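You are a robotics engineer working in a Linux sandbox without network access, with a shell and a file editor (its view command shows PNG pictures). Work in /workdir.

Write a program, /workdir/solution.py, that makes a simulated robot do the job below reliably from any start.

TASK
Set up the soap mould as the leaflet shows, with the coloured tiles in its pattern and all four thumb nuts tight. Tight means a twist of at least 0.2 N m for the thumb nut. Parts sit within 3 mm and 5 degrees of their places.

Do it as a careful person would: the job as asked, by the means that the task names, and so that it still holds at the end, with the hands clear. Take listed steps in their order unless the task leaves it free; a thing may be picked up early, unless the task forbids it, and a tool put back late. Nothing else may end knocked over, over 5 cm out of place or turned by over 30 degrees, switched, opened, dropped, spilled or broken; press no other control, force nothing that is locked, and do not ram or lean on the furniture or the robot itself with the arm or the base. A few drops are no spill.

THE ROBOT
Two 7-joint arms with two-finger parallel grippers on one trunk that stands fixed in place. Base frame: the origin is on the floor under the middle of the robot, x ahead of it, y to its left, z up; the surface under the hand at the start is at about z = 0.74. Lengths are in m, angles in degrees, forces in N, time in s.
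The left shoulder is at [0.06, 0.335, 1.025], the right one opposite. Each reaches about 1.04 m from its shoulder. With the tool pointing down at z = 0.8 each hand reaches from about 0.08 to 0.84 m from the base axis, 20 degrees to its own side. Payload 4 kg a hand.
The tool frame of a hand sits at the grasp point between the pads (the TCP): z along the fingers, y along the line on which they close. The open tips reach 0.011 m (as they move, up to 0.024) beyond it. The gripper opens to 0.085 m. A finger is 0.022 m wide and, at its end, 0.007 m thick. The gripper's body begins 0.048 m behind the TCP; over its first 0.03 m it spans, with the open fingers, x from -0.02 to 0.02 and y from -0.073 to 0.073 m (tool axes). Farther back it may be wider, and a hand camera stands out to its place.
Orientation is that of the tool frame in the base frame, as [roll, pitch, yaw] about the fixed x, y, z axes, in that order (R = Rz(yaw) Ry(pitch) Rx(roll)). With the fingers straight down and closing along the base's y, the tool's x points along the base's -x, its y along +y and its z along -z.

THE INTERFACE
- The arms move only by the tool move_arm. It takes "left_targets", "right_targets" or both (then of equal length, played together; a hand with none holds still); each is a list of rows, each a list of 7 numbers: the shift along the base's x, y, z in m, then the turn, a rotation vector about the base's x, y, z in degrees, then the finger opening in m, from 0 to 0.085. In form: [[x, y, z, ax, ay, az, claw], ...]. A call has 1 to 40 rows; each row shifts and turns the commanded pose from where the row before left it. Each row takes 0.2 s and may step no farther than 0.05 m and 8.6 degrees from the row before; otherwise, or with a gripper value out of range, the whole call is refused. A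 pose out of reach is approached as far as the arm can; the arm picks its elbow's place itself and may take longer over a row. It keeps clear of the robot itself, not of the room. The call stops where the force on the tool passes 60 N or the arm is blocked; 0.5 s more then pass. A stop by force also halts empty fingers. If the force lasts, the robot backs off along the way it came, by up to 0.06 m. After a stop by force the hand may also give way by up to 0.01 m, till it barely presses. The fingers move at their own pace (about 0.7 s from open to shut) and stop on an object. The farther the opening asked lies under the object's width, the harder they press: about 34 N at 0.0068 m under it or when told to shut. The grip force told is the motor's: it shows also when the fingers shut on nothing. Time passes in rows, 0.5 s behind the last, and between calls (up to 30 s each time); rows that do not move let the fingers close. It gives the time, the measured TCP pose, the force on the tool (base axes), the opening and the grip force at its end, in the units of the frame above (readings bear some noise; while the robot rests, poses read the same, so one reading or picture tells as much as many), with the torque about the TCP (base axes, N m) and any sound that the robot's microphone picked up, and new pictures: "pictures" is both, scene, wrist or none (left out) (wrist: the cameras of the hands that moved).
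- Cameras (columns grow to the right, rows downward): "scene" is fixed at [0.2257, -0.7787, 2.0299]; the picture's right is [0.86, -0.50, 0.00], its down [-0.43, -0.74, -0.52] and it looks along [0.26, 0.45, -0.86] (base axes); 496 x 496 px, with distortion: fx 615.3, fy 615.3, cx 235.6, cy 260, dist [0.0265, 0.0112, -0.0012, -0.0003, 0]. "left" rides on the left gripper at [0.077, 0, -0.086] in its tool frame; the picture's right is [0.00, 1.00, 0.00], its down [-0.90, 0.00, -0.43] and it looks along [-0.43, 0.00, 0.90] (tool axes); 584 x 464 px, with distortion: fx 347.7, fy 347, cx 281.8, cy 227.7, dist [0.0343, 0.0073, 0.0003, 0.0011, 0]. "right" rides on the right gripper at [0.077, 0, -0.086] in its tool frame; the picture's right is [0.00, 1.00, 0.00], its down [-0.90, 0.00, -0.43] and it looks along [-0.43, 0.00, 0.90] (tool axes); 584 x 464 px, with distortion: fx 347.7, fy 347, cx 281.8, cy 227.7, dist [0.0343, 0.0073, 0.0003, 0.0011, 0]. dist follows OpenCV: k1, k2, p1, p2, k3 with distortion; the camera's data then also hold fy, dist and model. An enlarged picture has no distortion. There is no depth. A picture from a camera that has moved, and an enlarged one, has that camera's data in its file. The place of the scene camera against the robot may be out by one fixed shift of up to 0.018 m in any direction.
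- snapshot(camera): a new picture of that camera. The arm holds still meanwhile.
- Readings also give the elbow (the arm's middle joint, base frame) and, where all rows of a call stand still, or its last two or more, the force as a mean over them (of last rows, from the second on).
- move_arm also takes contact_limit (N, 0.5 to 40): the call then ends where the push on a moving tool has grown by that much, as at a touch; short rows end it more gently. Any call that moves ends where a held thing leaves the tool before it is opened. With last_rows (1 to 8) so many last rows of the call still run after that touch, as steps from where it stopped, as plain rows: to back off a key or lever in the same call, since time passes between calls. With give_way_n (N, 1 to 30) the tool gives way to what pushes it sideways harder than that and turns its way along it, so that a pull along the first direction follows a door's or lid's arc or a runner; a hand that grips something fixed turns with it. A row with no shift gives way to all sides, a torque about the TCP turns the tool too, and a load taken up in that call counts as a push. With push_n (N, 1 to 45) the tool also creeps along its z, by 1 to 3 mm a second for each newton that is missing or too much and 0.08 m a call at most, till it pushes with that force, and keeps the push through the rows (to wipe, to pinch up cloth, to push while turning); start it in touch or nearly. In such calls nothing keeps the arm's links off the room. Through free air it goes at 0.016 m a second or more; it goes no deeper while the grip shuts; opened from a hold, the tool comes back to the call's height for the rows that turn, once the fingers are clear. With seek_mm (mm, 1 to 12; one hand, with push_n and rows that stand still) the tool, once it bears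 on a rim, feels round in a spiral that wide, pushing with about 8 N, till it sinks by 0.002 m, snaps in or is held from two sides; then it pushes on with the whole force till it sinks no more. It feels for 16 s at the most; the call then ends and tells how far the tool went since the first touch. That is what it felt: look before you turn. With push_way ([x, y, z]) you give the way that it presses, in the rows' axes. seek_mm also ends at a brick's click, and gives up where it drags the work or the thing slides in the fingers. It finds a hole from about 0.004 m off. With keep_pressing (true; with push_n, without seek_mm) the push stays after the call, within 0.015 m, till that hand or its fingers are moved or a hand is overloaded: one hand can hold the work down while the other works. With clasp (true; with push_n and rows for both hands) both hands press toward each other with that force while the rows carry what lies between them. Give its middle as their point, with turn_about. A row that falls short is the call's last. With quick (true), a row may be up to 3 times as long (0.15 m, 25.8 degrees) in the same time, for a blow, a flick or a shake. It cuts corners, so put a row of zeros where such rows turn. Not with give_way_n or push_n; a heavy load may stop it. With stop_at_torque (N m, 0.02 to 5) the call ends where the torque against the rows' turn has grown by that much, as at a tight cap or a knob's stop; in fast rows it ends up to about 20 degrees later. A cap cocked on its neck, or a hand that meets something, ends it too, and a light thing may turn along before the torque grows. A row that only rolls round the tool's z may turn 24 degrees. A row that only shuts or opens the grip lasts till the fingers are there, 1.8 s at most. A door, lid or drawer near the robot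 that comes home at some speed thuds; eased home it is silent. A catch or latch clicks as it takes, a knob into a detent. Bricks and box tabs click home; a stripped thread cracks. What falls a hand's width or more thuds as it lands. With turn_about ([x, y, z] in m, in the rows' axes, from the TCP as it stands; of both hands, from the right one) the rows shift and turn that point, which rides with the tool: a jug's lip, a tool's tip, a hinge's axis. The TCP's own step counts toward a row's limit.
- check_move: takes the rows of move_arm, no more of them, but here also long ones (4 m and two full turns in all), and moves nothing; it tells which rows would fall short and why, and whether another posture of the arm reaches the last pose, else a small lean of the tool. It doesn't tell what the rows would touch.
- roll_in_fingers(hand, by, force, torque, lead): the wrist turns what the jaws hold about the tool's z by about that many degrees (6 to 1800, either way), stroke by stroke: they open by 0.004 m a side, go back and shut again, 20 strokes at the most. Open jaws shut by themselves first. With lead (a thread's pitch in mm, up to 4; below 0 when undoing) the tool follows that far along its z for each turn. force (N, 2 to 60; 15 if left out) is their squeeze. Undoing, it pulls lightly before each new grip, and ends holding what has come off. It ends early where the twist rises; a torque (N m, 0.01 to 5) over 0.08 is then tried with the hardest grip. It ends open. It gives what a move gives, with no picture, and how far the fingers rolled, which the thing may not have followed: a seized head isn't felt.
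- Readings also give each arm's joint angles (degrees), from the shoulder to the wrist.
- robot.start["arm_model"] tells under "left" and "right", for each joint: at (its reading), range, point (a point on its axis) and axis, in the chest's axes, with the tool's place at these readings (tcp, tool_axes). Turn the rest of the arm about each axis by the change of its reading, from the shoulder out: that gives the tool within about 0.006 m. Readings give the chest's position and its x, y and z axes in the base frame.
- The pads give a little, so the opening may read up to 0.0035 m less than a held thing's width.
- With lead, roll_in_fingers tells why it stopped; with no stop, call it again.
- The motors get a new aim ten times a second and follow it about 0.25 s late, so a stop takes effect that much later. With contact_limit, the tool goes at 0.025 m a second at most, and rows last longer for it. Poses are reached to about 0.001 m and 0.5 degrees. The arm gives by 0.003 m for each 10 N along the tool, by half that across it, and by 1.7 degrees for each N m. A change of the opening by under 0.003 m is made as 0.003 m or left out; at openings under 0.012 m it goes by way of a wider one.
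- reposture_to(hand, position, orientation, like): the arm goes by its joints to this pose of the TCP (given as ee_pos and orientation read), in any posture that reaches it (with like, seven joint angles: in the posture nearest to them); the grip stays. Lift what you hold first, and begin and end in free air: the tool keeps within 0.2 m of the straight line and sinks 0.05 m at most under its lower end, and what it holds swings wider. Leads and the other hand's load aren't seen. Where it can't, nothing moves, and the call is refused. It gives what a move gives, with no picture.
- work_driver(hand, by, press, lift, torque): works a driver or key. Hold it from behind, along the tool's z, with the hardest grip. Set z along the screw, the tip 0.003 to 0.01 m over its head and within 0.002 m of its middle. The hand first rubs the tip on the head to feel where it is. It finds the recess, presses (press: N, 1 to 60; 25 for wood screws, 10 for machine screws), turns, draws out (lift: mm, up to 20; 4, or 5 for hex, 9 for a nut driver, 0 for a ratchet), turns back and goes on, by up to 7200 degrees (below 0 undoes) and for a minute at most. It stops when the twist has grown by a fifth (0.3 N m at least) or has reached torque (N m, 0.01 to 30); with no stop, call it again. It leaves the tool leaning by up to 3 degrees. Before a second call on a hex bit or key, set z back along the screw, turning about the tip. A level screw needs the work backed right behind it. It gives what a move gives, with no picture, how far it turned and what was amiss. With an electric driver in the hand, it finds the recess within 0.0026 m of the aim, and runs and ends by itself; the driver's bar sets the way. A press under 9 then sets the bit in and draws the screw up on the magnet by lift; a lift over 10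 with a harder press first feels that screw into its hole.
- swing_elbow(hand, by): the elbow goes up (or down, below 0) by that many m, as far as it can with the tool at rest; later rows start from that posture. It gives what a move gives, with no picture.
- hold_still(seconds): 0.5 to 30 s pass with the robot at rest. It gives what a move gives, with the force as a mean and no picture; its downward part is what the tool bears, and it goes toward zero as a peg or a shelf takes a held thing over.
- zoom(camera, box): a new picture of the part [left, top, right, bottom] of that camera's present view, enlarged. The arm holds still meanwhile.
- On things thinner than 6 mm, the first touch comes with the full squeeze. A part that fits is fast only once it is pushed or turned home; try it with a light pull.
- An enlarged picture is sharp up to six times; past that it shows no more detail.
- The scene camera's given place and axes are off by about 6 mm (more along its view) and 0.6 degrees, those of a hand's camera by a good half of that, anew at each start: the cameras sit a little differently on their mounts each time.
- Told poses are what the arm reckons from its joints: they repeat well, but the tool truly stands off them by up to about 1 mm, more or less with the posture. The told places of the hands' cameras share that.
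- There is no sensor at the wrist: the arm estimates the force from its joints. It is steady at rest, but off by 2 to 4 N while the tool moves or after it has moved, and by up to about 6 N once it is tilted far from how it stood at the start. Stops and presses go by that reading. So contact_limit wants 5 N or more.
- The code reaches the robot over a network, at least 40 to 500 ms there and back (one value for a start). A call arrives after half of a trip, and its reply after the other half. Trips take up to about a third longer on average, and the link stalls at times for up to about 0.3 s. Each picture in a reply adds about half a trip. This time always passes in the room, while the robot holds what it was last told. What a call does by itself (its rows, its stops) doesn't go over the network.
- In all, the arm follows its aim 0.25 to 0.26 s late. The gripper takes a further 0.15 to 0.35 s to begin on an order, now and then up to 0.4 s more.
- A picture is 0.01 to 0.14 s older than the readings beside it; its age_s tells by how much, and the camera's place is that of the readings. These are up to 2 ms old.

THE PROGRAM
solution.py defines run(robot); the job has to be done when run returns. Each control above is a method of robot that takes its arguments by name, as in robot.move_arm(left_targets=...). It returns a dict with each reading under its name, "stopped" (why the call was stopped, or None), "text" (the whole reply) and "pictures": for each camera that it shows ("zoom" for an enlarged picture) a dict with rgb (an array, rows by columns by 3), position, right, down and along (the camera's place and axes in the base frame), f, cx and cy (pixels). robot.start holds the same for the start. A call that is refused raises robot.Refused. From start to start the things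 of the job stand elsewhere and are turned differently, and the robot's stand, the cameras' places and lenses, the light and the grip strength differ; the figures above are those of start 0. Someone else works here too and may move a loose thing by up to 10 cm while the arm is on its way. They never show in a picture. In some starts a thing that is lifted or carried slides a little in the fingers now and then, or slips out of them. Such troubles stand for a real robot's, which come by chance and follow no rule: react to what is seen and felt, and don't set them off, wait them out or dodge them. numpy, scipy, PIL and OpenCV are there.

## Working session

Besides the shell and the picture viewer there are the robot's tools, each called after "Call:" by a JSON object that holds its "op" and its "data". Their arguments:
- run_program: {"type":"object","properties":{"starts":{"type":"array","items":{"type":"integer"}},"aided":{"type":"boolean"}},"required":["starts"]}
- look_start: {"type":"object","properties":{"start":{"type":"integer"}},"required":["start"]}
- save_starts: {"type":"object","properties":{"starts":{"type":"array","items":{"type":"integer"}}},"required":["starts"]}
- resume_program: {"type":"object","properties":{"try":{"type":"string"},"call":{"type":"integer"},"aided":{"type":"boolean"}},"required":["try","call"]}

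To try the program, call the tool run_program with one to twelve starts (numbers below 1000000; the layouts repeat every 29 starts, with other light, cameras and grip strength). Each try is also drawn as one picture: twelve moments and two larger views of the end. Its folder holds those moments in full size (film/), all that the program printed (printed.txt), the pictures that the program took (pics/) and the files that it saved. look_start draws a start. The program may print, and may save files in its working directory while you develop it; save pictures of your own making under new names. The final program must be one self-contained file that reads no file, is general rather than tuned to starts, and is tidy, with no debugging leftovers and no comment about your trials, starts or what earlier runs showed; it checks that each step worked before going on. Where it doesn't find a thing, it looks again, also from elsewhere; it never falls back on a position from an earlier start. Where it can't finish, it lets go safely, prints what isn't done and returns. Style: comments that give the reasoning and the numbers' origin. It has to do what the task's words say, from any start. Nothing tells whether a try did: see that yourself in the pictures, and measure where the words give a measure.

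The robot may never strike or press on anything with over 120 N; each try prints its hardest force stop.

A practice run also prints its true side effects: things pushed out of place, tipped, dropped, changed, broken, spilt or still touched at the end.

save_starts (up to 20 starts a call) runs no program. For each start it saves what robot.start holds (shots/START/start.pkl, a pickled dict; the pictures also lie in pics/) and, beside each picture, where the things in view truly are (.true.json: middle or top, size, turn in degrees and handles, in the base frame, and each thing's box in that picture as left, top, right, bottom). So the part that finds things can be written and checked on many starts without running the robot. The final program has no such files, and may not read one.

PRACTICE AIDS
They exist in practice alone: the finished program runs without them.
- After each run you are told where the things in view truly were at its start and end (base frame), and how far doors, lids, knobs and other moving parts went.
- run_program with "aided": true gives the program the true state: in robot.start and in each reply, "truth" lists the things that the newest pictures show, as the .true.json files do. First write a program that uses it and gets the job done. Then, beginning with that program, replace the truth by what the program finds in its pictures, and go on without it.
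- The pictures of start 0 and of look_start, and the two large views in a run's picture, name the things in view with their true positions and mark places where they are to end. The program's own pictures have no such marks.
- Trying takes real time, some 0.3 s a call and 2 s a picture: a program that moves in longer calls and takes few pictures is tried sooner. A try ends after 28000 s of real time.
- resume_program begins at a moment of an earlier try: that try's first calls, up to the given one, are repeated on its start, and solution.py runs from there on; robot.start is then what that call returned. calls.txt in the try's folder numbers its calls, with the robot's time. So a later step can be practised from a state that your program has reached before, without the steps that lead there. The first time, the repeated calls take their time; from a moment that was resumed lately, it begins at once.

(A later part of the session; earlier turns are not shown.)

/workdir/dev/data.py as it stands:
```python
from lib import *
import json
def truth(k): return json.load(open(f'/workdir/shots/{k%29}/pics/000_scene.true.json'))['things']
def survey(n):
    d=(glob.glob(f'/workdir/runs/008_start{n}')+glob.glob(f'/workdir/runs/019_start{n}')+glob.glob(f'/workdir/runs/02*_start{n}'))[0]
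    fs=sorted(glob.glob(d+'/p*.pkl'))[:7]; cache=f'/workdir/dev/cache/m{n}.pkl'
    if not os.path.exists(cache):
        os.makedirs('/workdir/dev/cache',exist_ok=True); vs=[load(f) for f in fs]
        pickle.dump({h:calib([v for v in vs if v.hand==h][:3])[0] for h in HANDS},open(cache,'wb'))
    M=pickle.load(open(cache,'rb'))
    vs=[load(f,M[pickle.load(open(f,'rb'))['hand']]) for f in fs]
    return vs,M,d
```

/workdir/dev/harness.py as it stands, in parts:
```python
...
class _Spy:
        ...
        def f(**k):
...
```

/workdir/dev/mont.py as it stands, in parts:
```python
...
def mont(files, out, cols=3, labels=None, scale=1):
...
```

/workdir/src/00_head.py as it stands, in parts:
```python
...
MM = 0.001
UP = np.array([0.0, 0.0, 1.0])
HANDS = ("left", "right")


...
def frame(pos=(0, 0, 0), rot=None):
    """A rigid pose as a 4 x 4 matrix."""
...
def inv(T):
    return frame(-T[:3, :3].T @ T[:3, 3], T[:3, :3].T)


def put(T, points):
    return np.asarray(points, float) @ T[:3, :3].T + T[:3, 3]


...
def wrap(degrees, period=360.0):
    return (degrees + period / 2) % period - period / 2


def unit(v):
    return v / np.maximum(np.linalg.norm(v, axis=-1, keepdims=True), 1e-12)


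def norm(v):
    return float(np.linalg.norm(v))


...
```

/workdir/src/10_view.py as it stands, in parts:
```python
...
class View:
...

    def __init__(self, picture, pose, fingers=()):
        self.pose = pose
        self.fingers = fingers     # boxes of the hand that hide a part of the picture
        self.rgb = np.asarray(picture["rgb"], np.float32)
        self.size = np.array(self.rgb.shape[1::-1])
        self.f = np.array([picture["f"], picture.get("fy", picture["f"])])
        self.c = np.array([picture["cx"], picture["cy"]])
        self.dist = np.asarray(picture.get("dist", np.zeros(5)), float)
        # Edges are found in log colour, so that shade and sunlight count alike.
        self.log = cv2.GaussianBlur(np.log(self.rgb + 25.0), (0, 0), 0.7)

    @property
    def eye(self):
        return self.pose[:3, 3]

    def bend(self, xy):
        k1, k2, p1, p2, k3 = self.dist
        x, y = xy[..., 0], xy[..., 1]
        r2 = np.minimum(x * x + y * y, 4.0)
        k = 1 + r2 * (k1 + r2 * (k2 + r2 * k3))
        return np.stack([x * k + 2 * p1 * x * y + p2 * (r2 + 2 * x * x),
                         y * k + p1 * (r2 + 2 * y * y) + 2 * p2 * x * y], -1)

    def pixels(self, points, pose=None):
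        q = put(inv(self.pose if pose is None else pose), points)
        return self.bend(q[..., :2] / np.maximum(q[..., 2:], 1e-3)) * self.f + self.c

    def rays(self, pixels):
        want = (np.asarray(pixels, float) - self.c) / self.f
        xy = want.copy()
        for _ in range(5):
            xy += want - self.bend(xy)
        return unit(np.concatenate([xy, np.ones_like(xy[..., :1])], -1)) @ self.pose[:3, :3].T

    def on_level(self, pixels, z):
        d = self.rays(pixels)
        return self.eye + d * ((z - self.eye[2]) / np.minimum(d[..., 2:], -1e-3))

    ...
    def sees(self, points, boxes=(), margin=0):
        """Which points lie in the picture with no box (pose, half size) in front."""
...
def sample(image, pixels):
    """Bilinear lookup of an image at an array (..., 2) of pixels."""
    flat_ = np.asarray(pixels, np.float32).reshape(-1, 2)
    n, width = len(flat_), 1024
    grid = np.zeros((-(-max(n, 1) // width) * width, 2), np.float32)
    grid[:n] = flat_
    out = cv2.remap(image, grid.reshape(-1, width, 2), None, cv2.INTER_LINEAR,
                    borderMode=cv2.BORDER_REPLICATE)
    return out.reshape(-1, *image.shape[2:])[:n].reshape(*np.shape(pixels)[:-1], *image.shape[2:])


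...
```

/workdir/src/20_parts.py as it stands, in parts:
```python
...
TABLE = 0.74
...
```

```bash
cd /workdir
python - <<'E'
s=open('/workdir/src/10_view.py').read()
s=s.replace('''    def __init__(self, picture, pose, fingers=()):
        self.pose = pose
        self.fingers = fingers     # boxes of the hand that hide a part of the picture
''','''    def __init__(self, picture, pose, fingers=(), table=np.zeros(3)):
        self.pose = pose
        self.fingers = fingers     # boxes of the hand that hide a part of the picture
        self.table = table         # the tone that the table top has in this camera
''')
s=s.replace('''    def bend(self, xy):''','''    @property
    def tone(self):
        """Log of red to green, of blue to green and of green, counted from the table's."""
        red, green, blue = np.moveaxis(np.log(cv2.GaussianBlur(self.rgb, (0, 0), 0.8) + 4), -1, 0)
        return np.dstack([red - green, blue - green, green]) - np.float32(self.table)

    def covered(self, boxes):
        """The pixels that some boxes, or the fingers, cover."""
        mask = np.zeros(self.rgb.shape[:2], np.uint8)
        for T, half in [*boxes, *self.fingers]:
            corners = put(T, CORNERS * half)
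            if put(inv(self.pose), corners)[:, 2].max() > 0:
                at = np.clip(self.pixels(corners), -5000, 5000)
                cv2.fillConvexPoly(mask, cv2.convexHull(np.rint(at).astype(np.int32)), 1)
        return mask > 0

    def bend(self, xy):''')
open('/workdir/src/10_view.py','w').write(s)
s=open('/workdir/src/00_head.py').read()
s=s.replace('HANDS = ("left", "right")','HANDS = ("left", "right")\nCORNERS = np.array(list(itertools.product((-1, 1), repeat=3)))')
open('/workdir/src/00_head.py','w').write(s)
E
cat > src/15_find.py <<'E'


# --------------------------------------------------------- finding by colour

# Hue, its half width (degrees) and least saturation of each material. They are counted from
# the table's tone, which takes out the cast of the camera and of the light.
TINTS = {"pink": (17, 22, 0.17), "yellow": (-77, 14, 0.3), "green": (-136, 25, 0.2),
         "blue": (125, 25, 0.2), "wood": (-48, 13, 0.16), "brown": (-29, 12, 0.15),
         "brass": (-72, 20, 0.3)}


def tinted(tone, tint):
    """From 1 where a tone surely is of a material to -1 where it surely is not."""
    red, blue, bright = np.moveaxis(tone, -1, 0)
    saturation = np.hypot(red, blue)
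    if tint in TINTS:
        hue, width, least = TINTS[tint]
        off = np.abs(wrap(np.degrees(np.arctan2(blue, red)) - hue))
        sure = np.minimum((width - off) / 4, (saturation - least) / 0.03)
    else:
        # Grey and white things are less green than the table, and mostly brighter.
        sure = (0.6 * red + 0.5 * blue + 0.06 * np.clip(bright, -0.2, 1) - 0.04) / 0.012
        if tint == "white":
            sure = np.minimum(sure, np.minimum((0.17 - saturation) / 0.03, (bright + 0.45) / 0.1))
        else:
            sure = np.maximum(sure, np.maximum((saturation - 0.1) / 0.03, (-0.9 - bright) / 0.1))
    return np.clip(sure, -1, 1).astype(np.float32)


class Outline:
    """Probes on the edges of a convex prism (mm), to tell how well it covers a patch of colour."""

    def __init__(self, corners, low, high):
        corners = np.c_[corners, np.zeros(len(corners))]
        walls = unit(np.cross(np.roll(corners, -1, 0) - corners, UP))
        probes = []
        for a, b, wall, before in zip(corners, np.roll(corners, -1, 0), walls, np.roll(walls, 1, 0)):
            n = int(np.clip(norm(b - a) / 15, 1, 4))
            for k, (z, lid) in itertools.product(range(n), ((low, -UP), (high, UP))):
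                probes.append((a + (b - a) * (k + 0.5) / n + z * UP, wall, lid))
            probes.append((a + (low + high) / 2 * UP, wall, before))
        points, self.one, self.other = np.array(probes).transpose(1, 0, 2)
        self.points = points * MM
        self.middle = np.array([0, 0, low + high]) / 2 * MM
        self.half = np.abs(self.points - self.middle).max(0)

    def match(self, masks, R, t, margin):
        """For poses (R, t): the summed step from colour inside to none outside, and its most."""
        out = unit(self.one + self.other) * margin
        inner = self.points - np.clip(out, -0.8 * self.half, 0.8 * self.half)
        world = np.r_[inner, self.points + out] @ R.transpose(0, 2, 1) + t[:, None]
        total, most = np.zeros((2, len(t)))
        for view, mask in masks:
            eye = np.einsum("ni,nij->nj", view.eye - t, R)
            # The edges between a face that is turned to the camera and one that is not.
            rim = np.not_equal(*[eye @ n.T > (self.points * n).sum(1) for n in (self.one, self.other)])
            inside, outside = np.split(sample(mask, view.pixels(world)), 2, 1)
            total += ((inside - outside) * rim).sum(1)
            most += ((np.abs(inside) + np.abs(outside)) * rim).sum(1)
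        return total, most


def climb(score, poses, steps, rng):
    """Improve each row of poses by random trials with shrinking steps."""
    for shrink in 0.72 ** np.arange(10):
        trials = poses[:, None] + rng.normal(0, shrink, (len(poses), 40, len(steps))) * steps
        trials[:, 0] = poses
        best = score(trials.reshape(-1, len(steps))).reshape(len(poses), -1).argmax(1)
        poses = trials[np.arange(len(poses)), best]
    return poses


def distinct(poses, scores, count, apart):
    """Indices of the best poses whose places lie apart from one another."""
    kept = []
    while len(kept) < count and scores.max() > -np.inf:
        kept.append(scores.argmax())
        scores = np.where(np.hypot(*(poses[:, :2] - poses[kept[-1], :2]).T) < apart, -np.inf, scores)
    return kept


def propose(masks, outline, rest, allowed, lift=0.0, tilt=0.0):
    """Likely poses of a thing in masks (view, image), as (pose, goodness, summed match).

    rest: how it is turned as it lies; allowed(points): where it may be;
    lift, tilt: how far (m, degrees) it may be off lying flat on the table."""
    rng = np.random.default_rng(0)
    height = TABLE + np.abs(rest[2]) @ outline.half
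    seeds = np.concatenate([view.on_level(np.argwhere(mask > 0.5)[::3, ::-1], height + lift / 2)
                            for view, mask in masks])
    seeds = seeds[allowed(seeds)]
    if not len(seeds):
        return []
    masks = [(view, mask) for view, mask in masks if view.inside(view.pixels(seeds[::7])).any()]
    bounds = np.array([(0, -tilt, -tilt), (lift, tilt, tilt)])

    def frames(poses):
        # A pose is x, y, heading, lift and two tilts; a tilt raises the thing by itself.
        up, roll, pitch = np.clip(poses[:, 3:], *bounds).T
        R = Rotation.from_euler("xyz", np.c_[roll, pitch, poses[:, 2]], degrees=True).as_matrix() @ rest
        middle = np.c_[poses[:, :2], TABLE + np.abs(R[:, 2]) @ outline.half + up]
        return R, middle - R @ outline.middle

    def scorer(margin):
        soft = [(view, cv2.GaussianBlur(mask, (0, 0), 0.5 * margin * view.f[0] / (view.eye[2] - TABLE)))
                for view, mask in masks]
        return lambda poses: outline.match(soft, *frames(poses), margin)[0]

    size = outline.half.max()
    n = int(np.clip(len(seeds), 1000, 5000))
    poses = np.c_[seeds[rng.integers(len(seeds), size=n), :2], rng.uniform(0, 180, n),
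                  rng.uniform(*bounds, (n, 3)) * (1, 0.5, 0.5)]
    coarse, fine = scorer(3 * MM + size / 20), scorer(2.5 * MM)
    poses = poses[distinct(poses, coarse(poses), 14, 0.018)]
    steps = np.r_[size / 6, size / 6, 10, bounds[1] / 4]
    poses = climb(coarse, poses, steps, rng)
    poses = climb(fine, poses[distinct(poses, coarse(poses), 7, 0.012)], steps / 4, rng)
    R, t = frames(poses)
    total, most = outline.match(masks, R, t, 2.5 * MM)
    # A thing that shows with only a few probes must not pass for a good match.
    return [(frame(t[k], R[k]), total[k] / (most[k] + 6), total[k]) for k in distinct(poses, total, 7, 0.012)]
E
python - <<'E'
s=open('/workdir/src/10_view.py').read()
s=s.replace('''                    borderMode=cv2.BORDER_REPLICATE)''','''                    borderMode=cv2.BORDER_REPLICATE if image.ndim == 3 else cv2.BORDER_CONSTANT)''')
s=s.replace('''"""Bilinear lookup of an image at an array (..., 2) of pixels."""''','''"""Bilinear lookup of an image at an array (..., 2) of pixels; a mask is 0 beyond its rim."""''')
open('/workdir/src/10_view.py','w').write(s)
E
cat >> dev/data.py <<'E'
def balance(vs):
    g=np.array([(x,y,TABLE) for x in np.arange(.48,.84,.01) for y in np.arange(-.6,.6,.01)])
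    for h in HANDS:
        own=[v for v in vs if v.hand==h]
        for v in own: v.table=np.zeros(3)
        s=np.concatenate([sample(v.tone,v.pixels(g[v.sees(g)])) for v in own[:3]]); ref=np.median(s,0)
        for _ in range(3): ref=np.median(s[np.abs(s-ref)[:,:2].max(1)<.05],0)
        for v in own: v.table=ref
E
cat > dev/t_cls.py <<'E'
from data import *
ims=[]
C={'any':(90,90,90),'white':(255,255,255),'pink':(255,0,200),'green':(0,200,0),'blue':(0,0,255),'brown':(120,40,0),'wood':(255,150,50),'brass':(200,200,120),'yellow':(255,255,0)}
for n,i in [tuple(map(int,a.split(':'))) for a in sys.argv[1:]]:
    vs,M,d=survey(n); balance(vs); v=vs[i]; t=v.tone; o=np.zeros(v.rgb.shape,np.uint8)
    for k,c in C.items(): o[tinted(t,k)>0]=c
    o[v.covered([])]=(0,60,60); ims+=[v.rgb.astype(np.uint8),o]
mont(ims,'v/a.png',4,None,scale=.75)
E
cd dev; cat mont.py | head -12; python t_cls.py 33:1 44:0 36:4 48:5 52:2 40:3
```

```text
import sys, numpy as np
from PIL import Image, ImageDraw
def mont(files, out, cols=3, labels=None, scale=1):
    ims=[Image.open(f).convert('RGB') if isinstance(f,str) else Image.fromarray(f) for f in files]
    if scale!=1: ims=[i.resize((int(i.width*scale),int(i.height*scale)),Image.LANCZOS) for i in ims]
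    w=max(i.width for i in ims); h=max(i.height for i in ims)
    rows=(len(ims)+cols-1)//cols
    M=Image.new('RGB',(w*cols,h*rows))
    d=ImageDraw.Draw(M)
    for k,i in enumerate(ims):
        M.paste(i,((k%cols)*w,(k//cols)*h))
        if labels: d.text(((k%cols)*w+4,(k//cols)*h+4),str(labels[k]),fill=(255,0,0))
```

View /workdir/dev/v/a.png

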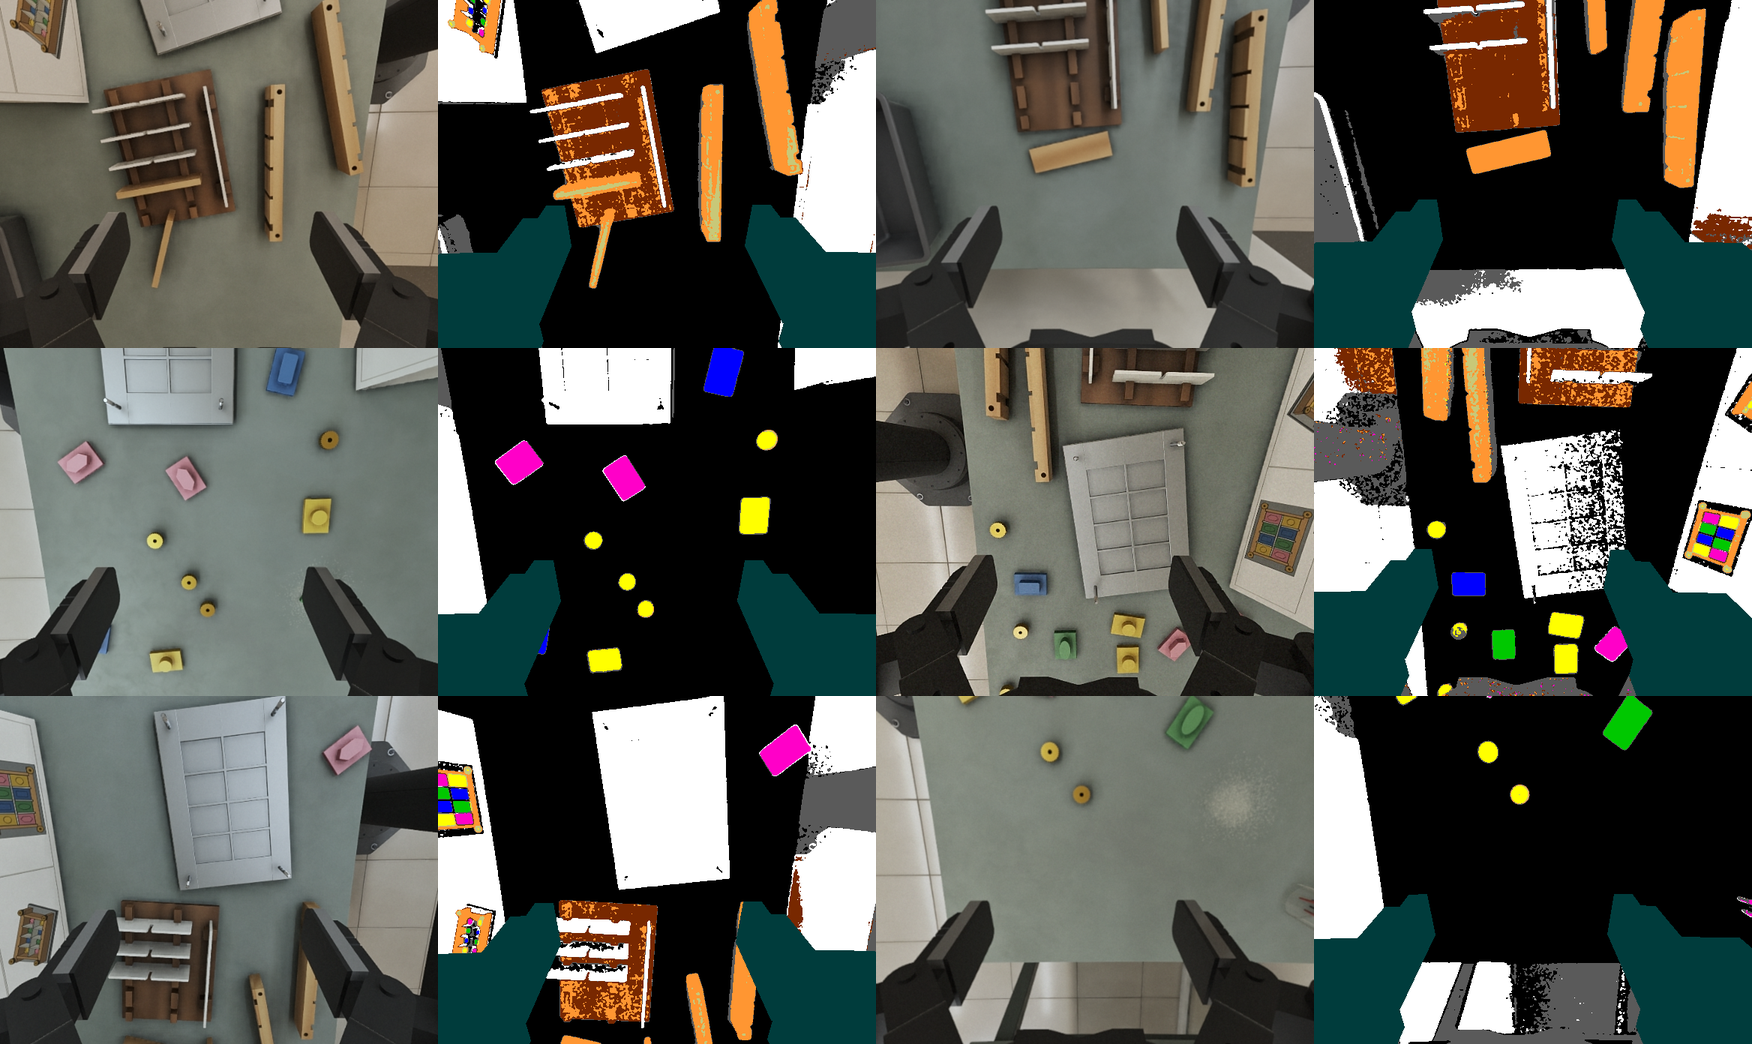

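```bash
cd /workdir; wc -l src/*.py dev/*.py; cat src/00_head.py src/10_view.py
```

```text
   80 src/00_head.py
  287 src/10_view.py
  121 src/15_find.py
  155 src/20_parts.py
  224 src/30_arm.py
  128 src/60_job.py
   41 dev/base0.py
   17 dev/collect.py
   20 dev/data.py
   20 dev/geo.py
   48 dev/harness.py
   46 dev/lib.py
  125 dev/main1.py
   32 dev/main2.py
   17 dev/main3.py
  121 dev/main4.py
   16 dev/mont.py
   10 dev/pv.py
   13 dev/stats.py
   12 dev/stats2.py
   14 dev/sum.py
   16 dev/t1.py
   42 dev/t_base.py
   40 dev/t_cal.py
    8 dev/t_cls.py
   36 dev/t_col.py
   30 dev/t_fing.py
   24 dev/t_fing2.py
   15 dev/t_geo.py
   24 dev/t_geo2.py
   19 dev/t_rack.py
   35 dev/t_tile.py
 1836 total
import copy
import itertools

import cv2
import numpy as np
from scipy import ndimage
from scipy.optimize import least_squares
from scipy.spatial.transform import Rotation

MM = 0.001
UP = np.array([0.0, 0.0, 1.0])
HANDS = ("left", "right")
CORNERS = np.array(list(itertools.product((-1, 1), repeat=3)))


# ------------------------------------------------------------------ frames

def frame(pos=(0, 0, 0), rot=None):
    """A rigid pose as a 4 x 4 matrix."""
    T = np.eye(4)
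    T[:3, 3] = pos
    if rot is not None:
        T[:3, :3] = rot
    return T


def turn(axis, degrees):
    """Rotation matrix about a named axis or a unit vector."""
    if isinstance(axis, str):
        axis = np.eye(3)["xyz".index(axis)]
    return Rotation.from_rotvec(np.asarray(axis) * np.radians(degrees)).as_matrix()


def flat(x, y, z, yaw):
    """Pose of a thing that stands upright."""
    return frame((x, y, z), turn("z", yaw))


def nudge(d):
    """Pose from a shift (m) and a rotation vector (rad)."""
    return frame(d[:3], Rotation.from_rotvec(d[3:]).as_matrix())


def gap(A, B):
    """The nudge that leads from A to B, in the axes of A."""
    D = inv(A) @ B
    return np.r_[D[:3, 3], Rotation.from_matrix(D[:3, :3]).as_rotvec()]


def inv(T):
    return frame(-T[:3, :3].T @ T[:3, 3], T[:3, :3].T)


def put(T, points):
    return np.asarray(points, float) @ T[:3, :3].T + T[:3, 3]


def shifted(T, d):
    return frame(T[:3, 3] + d, T[:3, :3])


def heading(T):
    return np.degrees(np.arctan2(T[1, 0], T[0, 0]))


def wrap(degrees, period=360.0):
    return (degrees + period / 2) % period - period / 2


def unit(v):
    return v / np.maximum(np.linalg.norm(v, axis=-1, keepdims=True), 1e-12)


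def norm(v):
    return float(np.linalg.norm(v))


def spread(mm, degrees):
    """Six tolerances of a pose, in m and rad, from mm and degrees."""
    return np.r_[np.broadcast_to(mm, 3) * MM, np.radians(np.broadcast_to(degrees, 3))]


# ---------------------------------------------------------------- pictures

class View:
    """One picture with the pose (x right, y down, z along) and lens of its camera."""

    def __init__(self, picture, pose, fingers=(), table=np.zeros(3)):
        self.pose = pose
        self.fingers = fingers     # boxes of the hand that hide a part of the picture
        self.table = table         # the tone that the table top has in this camera
        self.rgb = np.asarray(picture["rgb"], np.float32)
        self.size = np.array(self.rgb.shape[1::-1])
        self.f = np.array([picture["f"], picture.get("fy", picture["f"])])
        self.c = np.array([picture["cx"], picture["cy"]])
        self.dist = np.asarray(picture.get("dist", np.zeros(5)), float)
        # Edges are found in log colour, so that shade and sunlight count alike.
        self.log = cv2.GaussianBlur(np.log(self.rgb + 25.0), (0, 0), 0.7)

    @property
    def eye(self):
        return self.pose[:3, 3]

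    @property
    def tone(self):
        """Log of red to green, of blue to green and of green, counted from the table's."""
        red, green, blue = np.moveaxis(np.log(cv2.GaussianBlur(self.rgb, (0, 0), 0.8) + 4), -1, 0)
        return np.dstack([red - green, blue - green, green]) - np.float32(self.table)

    def covered(self, boxes):
        """The pixels that some boxes, or the fingers, cover."""
        mask = np.zeros(self.rgb.shape[:2], np.uint8)
        for T, half in [*boxes, *self.fingers]:
            corners = put(T, CORNERS * half)
            if put(inv(self.pose), corners)[:, 2].max() > 0:
                at = np.clip(self.pixels(corners), -5000, 5000)
                cv2.fillConvexPoly(mask, cv2.convexHull(np.rint(at).astype(np.int32)), 1)
        return mask > 0

    def bend(self, xy):
        k1, k2, p1, p2, k3 = self.dist
        x, y = xy[..., 0], xy[..., 1]
        r2 = np.minimum(x * x + y * y, 4.0)
        k = 1 + r2 * (k1 + r2 * (k2 + r2 * k3))
        return np.stack([x * k + 2 * p1 * x * y + p2 * (r2 + 2 * x * x),
                         y * k + p1 * (r2 + 2 * y * y) + 2 * p2 * x * y], -1)

    def pixels(self, points, pose=None):
        q = put(inv(self.pose if pose is None else pose), points)
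        return self.bend(q[..., :2] / np.maximum(q[..., 2:], 1e-3)) * self.f + self.c

    def rays(self, pixels):
        want = (np.asarray(pixels, float) - self.c) / self.f
        xy = want.copy()
        for _ in range(5):
            xy += want - self.bend(xy)
        return unit(np.concatenate([xy, np.ones_like(xy[..., :1])], -1)) @ self.pose[:3, :3].T

    def on_level(self, pixels, z):
        d = self.rays(pixels)
        return self.eye + d * ((z - self.eye[2]) / np.minimum(d[..., 2:], -1e-3))

    def inside(self, pixels, margin=0):
        return ((pixels >= margin) & (pixels <= self.size - 1 - margin)).all(-1)

    def sees(self, points, boxes=(), margin=0):
        """Which points lie in the picture with no box (pose, half size) in front."""
        points = np.asarray(points, float)
        ok = self.inside(self.pixels(points), margin)
        for T, half in [*boxes, *self.fingers]:
            back = inv(T)
            o = put(back, self.eye)
            d = put(back, points) - o
            d = np.where(np.abs(d) < 1e-9, 1e-9, d)
            a, b = (-half - o) / d, (half - o) / d
            enter, leave = np.minimum(a, b).max(-1), np.maximum(a, b).min(-1)
            ok &= ~((enter < leave) & (enter < 1) & (leave > 0))
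        return ok


def sample(image, pixels):
    """Bilinear lookup of an image at an array (..., 2) of pixels; a mask is 0 beyond its rim."""
    flat_ = np.asarray(pixels, np.float32).reshape(-1, 2)
    n, width = len(flat_), 1024
    grid = np.zeros((-(-max(n, 1) // width) * width, 2), np.float32)
    grid[:n] = flat_
    out = cv2.remap(image, grid.reshape(-1, width, 2), None, cv2.INTER_LINEAR,
                    borderMode=cv2.BORDER_REPLICATE if image.ndim == 3 else cv2.BORDER_CONSTANT)
    return out.reshape(-1, *image.shape[2:])[:n].reshape(*np.shape(pixels)[:-1], *image.shape[2:])


# ------------------------------------------------------- edge models and fit

def box(low, high):
    """A box as its pose and half size, from two opposite corners in mm."""
    low, high = np.array(low) * MM, np.array(high) * MM
    return frame((low + high) / 2), np.abs(high - low) / 2


def moved(T, boxes, grow=0.0):
    return [(T @ B, half + grow) for B, half in boxes]


def clearance(these, those):
    """Least distance between two sets of boxes along their separating axes; below 0 they cut."""
    if not len(these) or not len(those):
        return np.inf
    pairs = np.array(list(itertools.product(range(len(these)), range(len(those))))).T
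    (A, a), (B, b) = [[np.array(column)[k] for column in zip(*boxes)]
                      for boxes, k in zip((these, those), pairs)]
    u, v = A[:, :3, :3].transpose(0, 2, 1), B[:, :3, :3].transpose(0, 2, 1)
    axes = np.concatenate([u, v, unit(np.cross(u[:, :, None], v[:, None]).reshape(-1, 9, 3))], 1)
    apart = (np.abs(axes @ (A - B)[:, :3, 3:]) - np.abs(axes @ A[:, :3, :3]) @ a[..., None]
             - np.abs(axes @ B[:, :3, :3]) @ b[..., None])[..., 0]
    return float(np.where(np.abs(axes).sum(2) > 0.5, apart, -np.inf).max(1).min())


class Shape:
    """A thing as points on its edges and as solid boxes. It is drawn in mm and kept in m."""

    def __init__(self, step):
        self.step = step
        self.points, self.tangents, self.faces = np.zeros((3, 0, 3))
        self.boxes, self.posts = [], []

    def add(self, points, tangents, faces=(0, 0, 0)):
        """faces: the normal of a wall that has to face the camera for the point to show."""
        self.points = np.r_[self.points, points * MM]
        self.tangents = np.r_[self.tangents, np.broadcast_to(tangents, points.shape)]
        self.faces = np.r_[self.faces, np.broadcast_to(faces, points.shape)]

    def line(self, a, b, face=(0, 0, 0), step=None):
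        a, b = np.array(a, float), np.array(b, float)
        n = max(2, round(norm(b - a) / (step or self.step)))
        self.add(a + (b - a) * ((np.arange(n) + 0.5) / n)[:, None], unit(b - a), face)

    def loop(self, corners, z, wall=0):
        """A level outline, anticlockwise; wall=1 for the foot of a wall, -1 for that of a pit."""
        for a, b in zip(corners, np.roll(corners, -1, 0)):
            self.line((*a, z), (*b, z), wall * np.array([b[1] - a[1], a[0] - b[0], 0]))

    def ring(self, x, y, z, rx, ry=None, n=24, wall=0):
        a = (np.arange(n) + 0.5) * 2 * np.pi / n
        c, s, ry = np.cos(a), np.sin(a), ry or rx
        self.add(np.c_[x + rx * c, y + ry * s, z + 0 * a], unit(np.c_[-rx * s, ry * c, 0 * a]),
                 unit(np.c_[ry * c, rx * s, 0 * a]) * wall)

    def prism(self, corners, low, high, axis=2):
        """All edges of an outline that is drawn out along an axis."""
        for a, b in zip(np.array(corners, float), np.roll(np.array(corners, float), -1, 0)):
            for level in (low, high):
                self.line(np.insert(a, axis, level), np.insert(b, axis, level))
            self.line(np.insert(a, axis, low), np.insert(a, axis, high))

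    def solid(self, low, high):
        self.boxes.append(box(low, high))

    def post(self, x, y, z0, z1, radius):
        """An upright cylinder: its outline depends on where it is seen from."""
        self.posts.append(np.array([x, y, z0, z1, radius]) * MM)

    def joined(self, members):
        """This shape together with others, given as (shape, pose in this one's frame)."""
        whole = Shape(self.step)
        whole.posts = self.posts
        for shape, T in [(self, np.eye(4)), *members]:
            whole.add(put(T, shape.points) / MM, shape.tangents @ T[:3, :3].T, shape.faces @ T[:3, :3].T)
            whole.boxes += moved(T, shape.boxes)
        return whole

    def shown(self, view, T, others=(), margin=3):
        """The edge points (own frame) and their tangents that a view shows."""
        eye = put(inv(T), view.eye)
        keep = ((eye - self.points) * self.faces).sum(1) >= 0
        P, D = [self.points[keep]], [self.tangents[keep]]
        for x, y, z0, z1, radius in self.posts:
            side = unit(np.array([eye[1] - y, x - eye[0], 0.0])) * radius
            z = np.arange(z0 + MM, z1, 2 * MM)
            for s in (side, -side):
                P.append(np.c_[x + s[0] + 0 * z, y + s[1] + 0 * z, z])
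                D.append(np.tile(UP, (len(z), 1)))
        P, D = np.concatenate(P), np.concatenate(D)
        # An edge that points at the camera has no direction in the picture.
        ok = np.abs((unit(P - eye) * D).sum(1)) < 0.97
        # The boxes are taken a little small, or they would hide their own edges.
        ok &= view.sees(put(T, P), [*moved(T, self.boxes, -0.15 * MM), *others], margin)
        return P[ok], D[ok]


def rectangle(hx, hy, x=0.0, y=0.0):
    return np.array([(x - hx, y - hy), (x + hx, y - hy), (x + hx, y + hy), (x - hx, y + hy)])


class Probe:
    """Edge strength across the expected edges of a shape in one view.

    strength[i, k] belongs to point i, (k - half) half-pixels along its normal."""

    def __init__(self, view, shape, T, others, reach):
        self.view, self.half = view, int(2 * reach)
        self.P, D = shape.shown(view, T, others)
        self.at = view.pixels(put(T, self.P))
        along = unit(view.pixels(put(T, self.P + 1e-4 * D)) - self.at)
        self.normal = np.c_[-along[:, 1], along[:, 0]]
        t = np.arange(-self.half - 1, self.half + 2) / 2
        grid = (self.at[:, None, None] + self.normal[:, None, None] * t[:, None, None]
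                + along[:, None, None] * np.array([-2.0, -1, 0, 1, 2])[:, None])
        profile = sample(view.log, grid).mean(2)
        self.strength = np.linalg.norm(profile[:, 2:] - profile[:, :-2], axis=-1)
        self.strength *= view.inside(grid[:, 1:-1, 2], 1)

    def offsets(self, T, camera=None):
        """How far (px) the points move across their edges when the part stands at T."""
        return ((self.view.pixels(put(T, self.P), camera) - self.at) * self.normal).sum(1)

    def slopes(self, T):
        here = self.offsets(T)
        return np.stack([self.offsets(T @ nudge(d)) - here for d in np.eye(6) * 1e-5], 1) / 1e-5

    def peaks(self, expected, window):
        """Place (px) and weight of the best edge within a window of the expected places."""
        s = self.strength
        t = (np.arange(1, s.shape[1] - 1) - self.half) / 2
        low, mid, high = s[:, :-2], s[:, 1:-1], s[:, 2:]
        worth = (np.sqrt(mid) * ((mid >= low) & (mid > high))
                 * np.exp(-0.5 * ((t - expected[:, None]) / window) ** 2))
        i, k = np.arange(len(s)), worth.argmax(1)
        a, b, c = low[i, k], mid[i, k], high[i, k]
        place = t[k] + 0.25 * (a - c) / np.minimum(a - 2 * b + c, -1e-9)
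        # Grain gives slopes up to about 0.012 per pixel; clear edges give 0.06 and more.
        return place, np.clip((b - 0.012) / 0.05, 0, 1) * (worth[i, k] > 0)


def fit(views, shape, T, doubt, others=(), search=True):
    """Pose of a shape near T whose edges match the views best.

    doubt: how far each of the six pose values (own axes) may be off; 0 holds it fixed.
    Returns the pose, the share of its shown edge points that lie on an edge of the
    picture, and the count of those points."""
    start, free = T, np.flatnonzero(doubt > 0)
    size = np.abs(shape.points).max()
    per_metre = [v.f[0] / max(norm(T[:3, 3] - v.eye), 0.08) for v in views]
    if search:
        # Neighbouring edges look alike, so all are matched at once: random poses within
        # the doubt, drawn ever closer round the best ones, on ever less blurred profiles.
        slack = norm(doubt[:3]) + doubt[3:].max() * size
        probes = [Probe(v, shape, T, others, min(1.3 * slack * k + 3, 70))
                  for v, k in zip(views, per_metre)]
        probes = [p for p in probes if len(p.P)]
        if not probes:
            return T, 0.0, 0
        slopes = [p.slopes(T)[:, free] * doubt[free] for p in probes]
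        rng = np.random.default_rng(0)
        tries = rng.uniform(-1, 1, (1500, len(free)))
        for width in (0.16, 0.08, 0.04, 0.02):
            score = np.zeros(len(tries))
            for p, J in zip(probes, slopes):
                blur = max(1.0, 0.8 * width * np.sqrt((J ** 2).sum(1).mean()))
                s = ndimage.gaussian_filter1d(np.sqrt(np.minimum(p.strength, 0.15)), blur, axis=1)
                s -= np.median(s, 1, keepdims=True)
                s[:, [0, -1]] = 0
                k = np.clip(np.rint(2 * tries @ J.T).astype(int) + p.half, 0, 2 * p.half)
                score += s[np.arange(len(s)), k].sum(1)
            best = tries[np.argsort(-score)[:25]]
            tries = np.r_[best, np.clip(np.repeat(best, 20, 0)
                                        + rng.normal(0, width * 0.7, (500, len(free))), -1.2, 1.2)]
        d = np.zeros(6)
        d[free] = best[0] * doubt[free]
        T = T @ nudge(d)
    for windows in ((3.0, 2.0, 1.5), (1.5, 1.0, 1.0)):
        probes = [p for p in (Probe(v, shape, T, others, 8) for v in views) if len(p.P)]
        if not probes:
            return T, 0.0, 0
        J = np.concatenate([p.slopes(T) for p in probes])[:, free] * doubt[free]
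        for window in windows:
            now = [p.offsets(T) for p in probes]
            found = [p.peaks(e, window) for p, e in zip(probes, now)]
            miss = np.concatenate([f[0] - e for f, e in zip(found, now)])
            clear = np.concatenate([f[1] for f in found])
            # Errors of neighbouring points go together: they count as 2 px each.
            w = clear / (1 + (miss / window) ** 2) ** 2 / 2.0 ** 2
            off = gap(start, T)[free] / doubt[free]
            d = np.zeros(6)
            d[free] = doubt[free] * np.linalg.solve((J.T * w) @ J + np.eye(len(free)),
                                                    (J.T * w) @ miss - off)
            T = T @ nudge(d)
    return T, float(np.mean((np.abs(miss) < 1.5) & (clear > 0.15))), len(miss)
```

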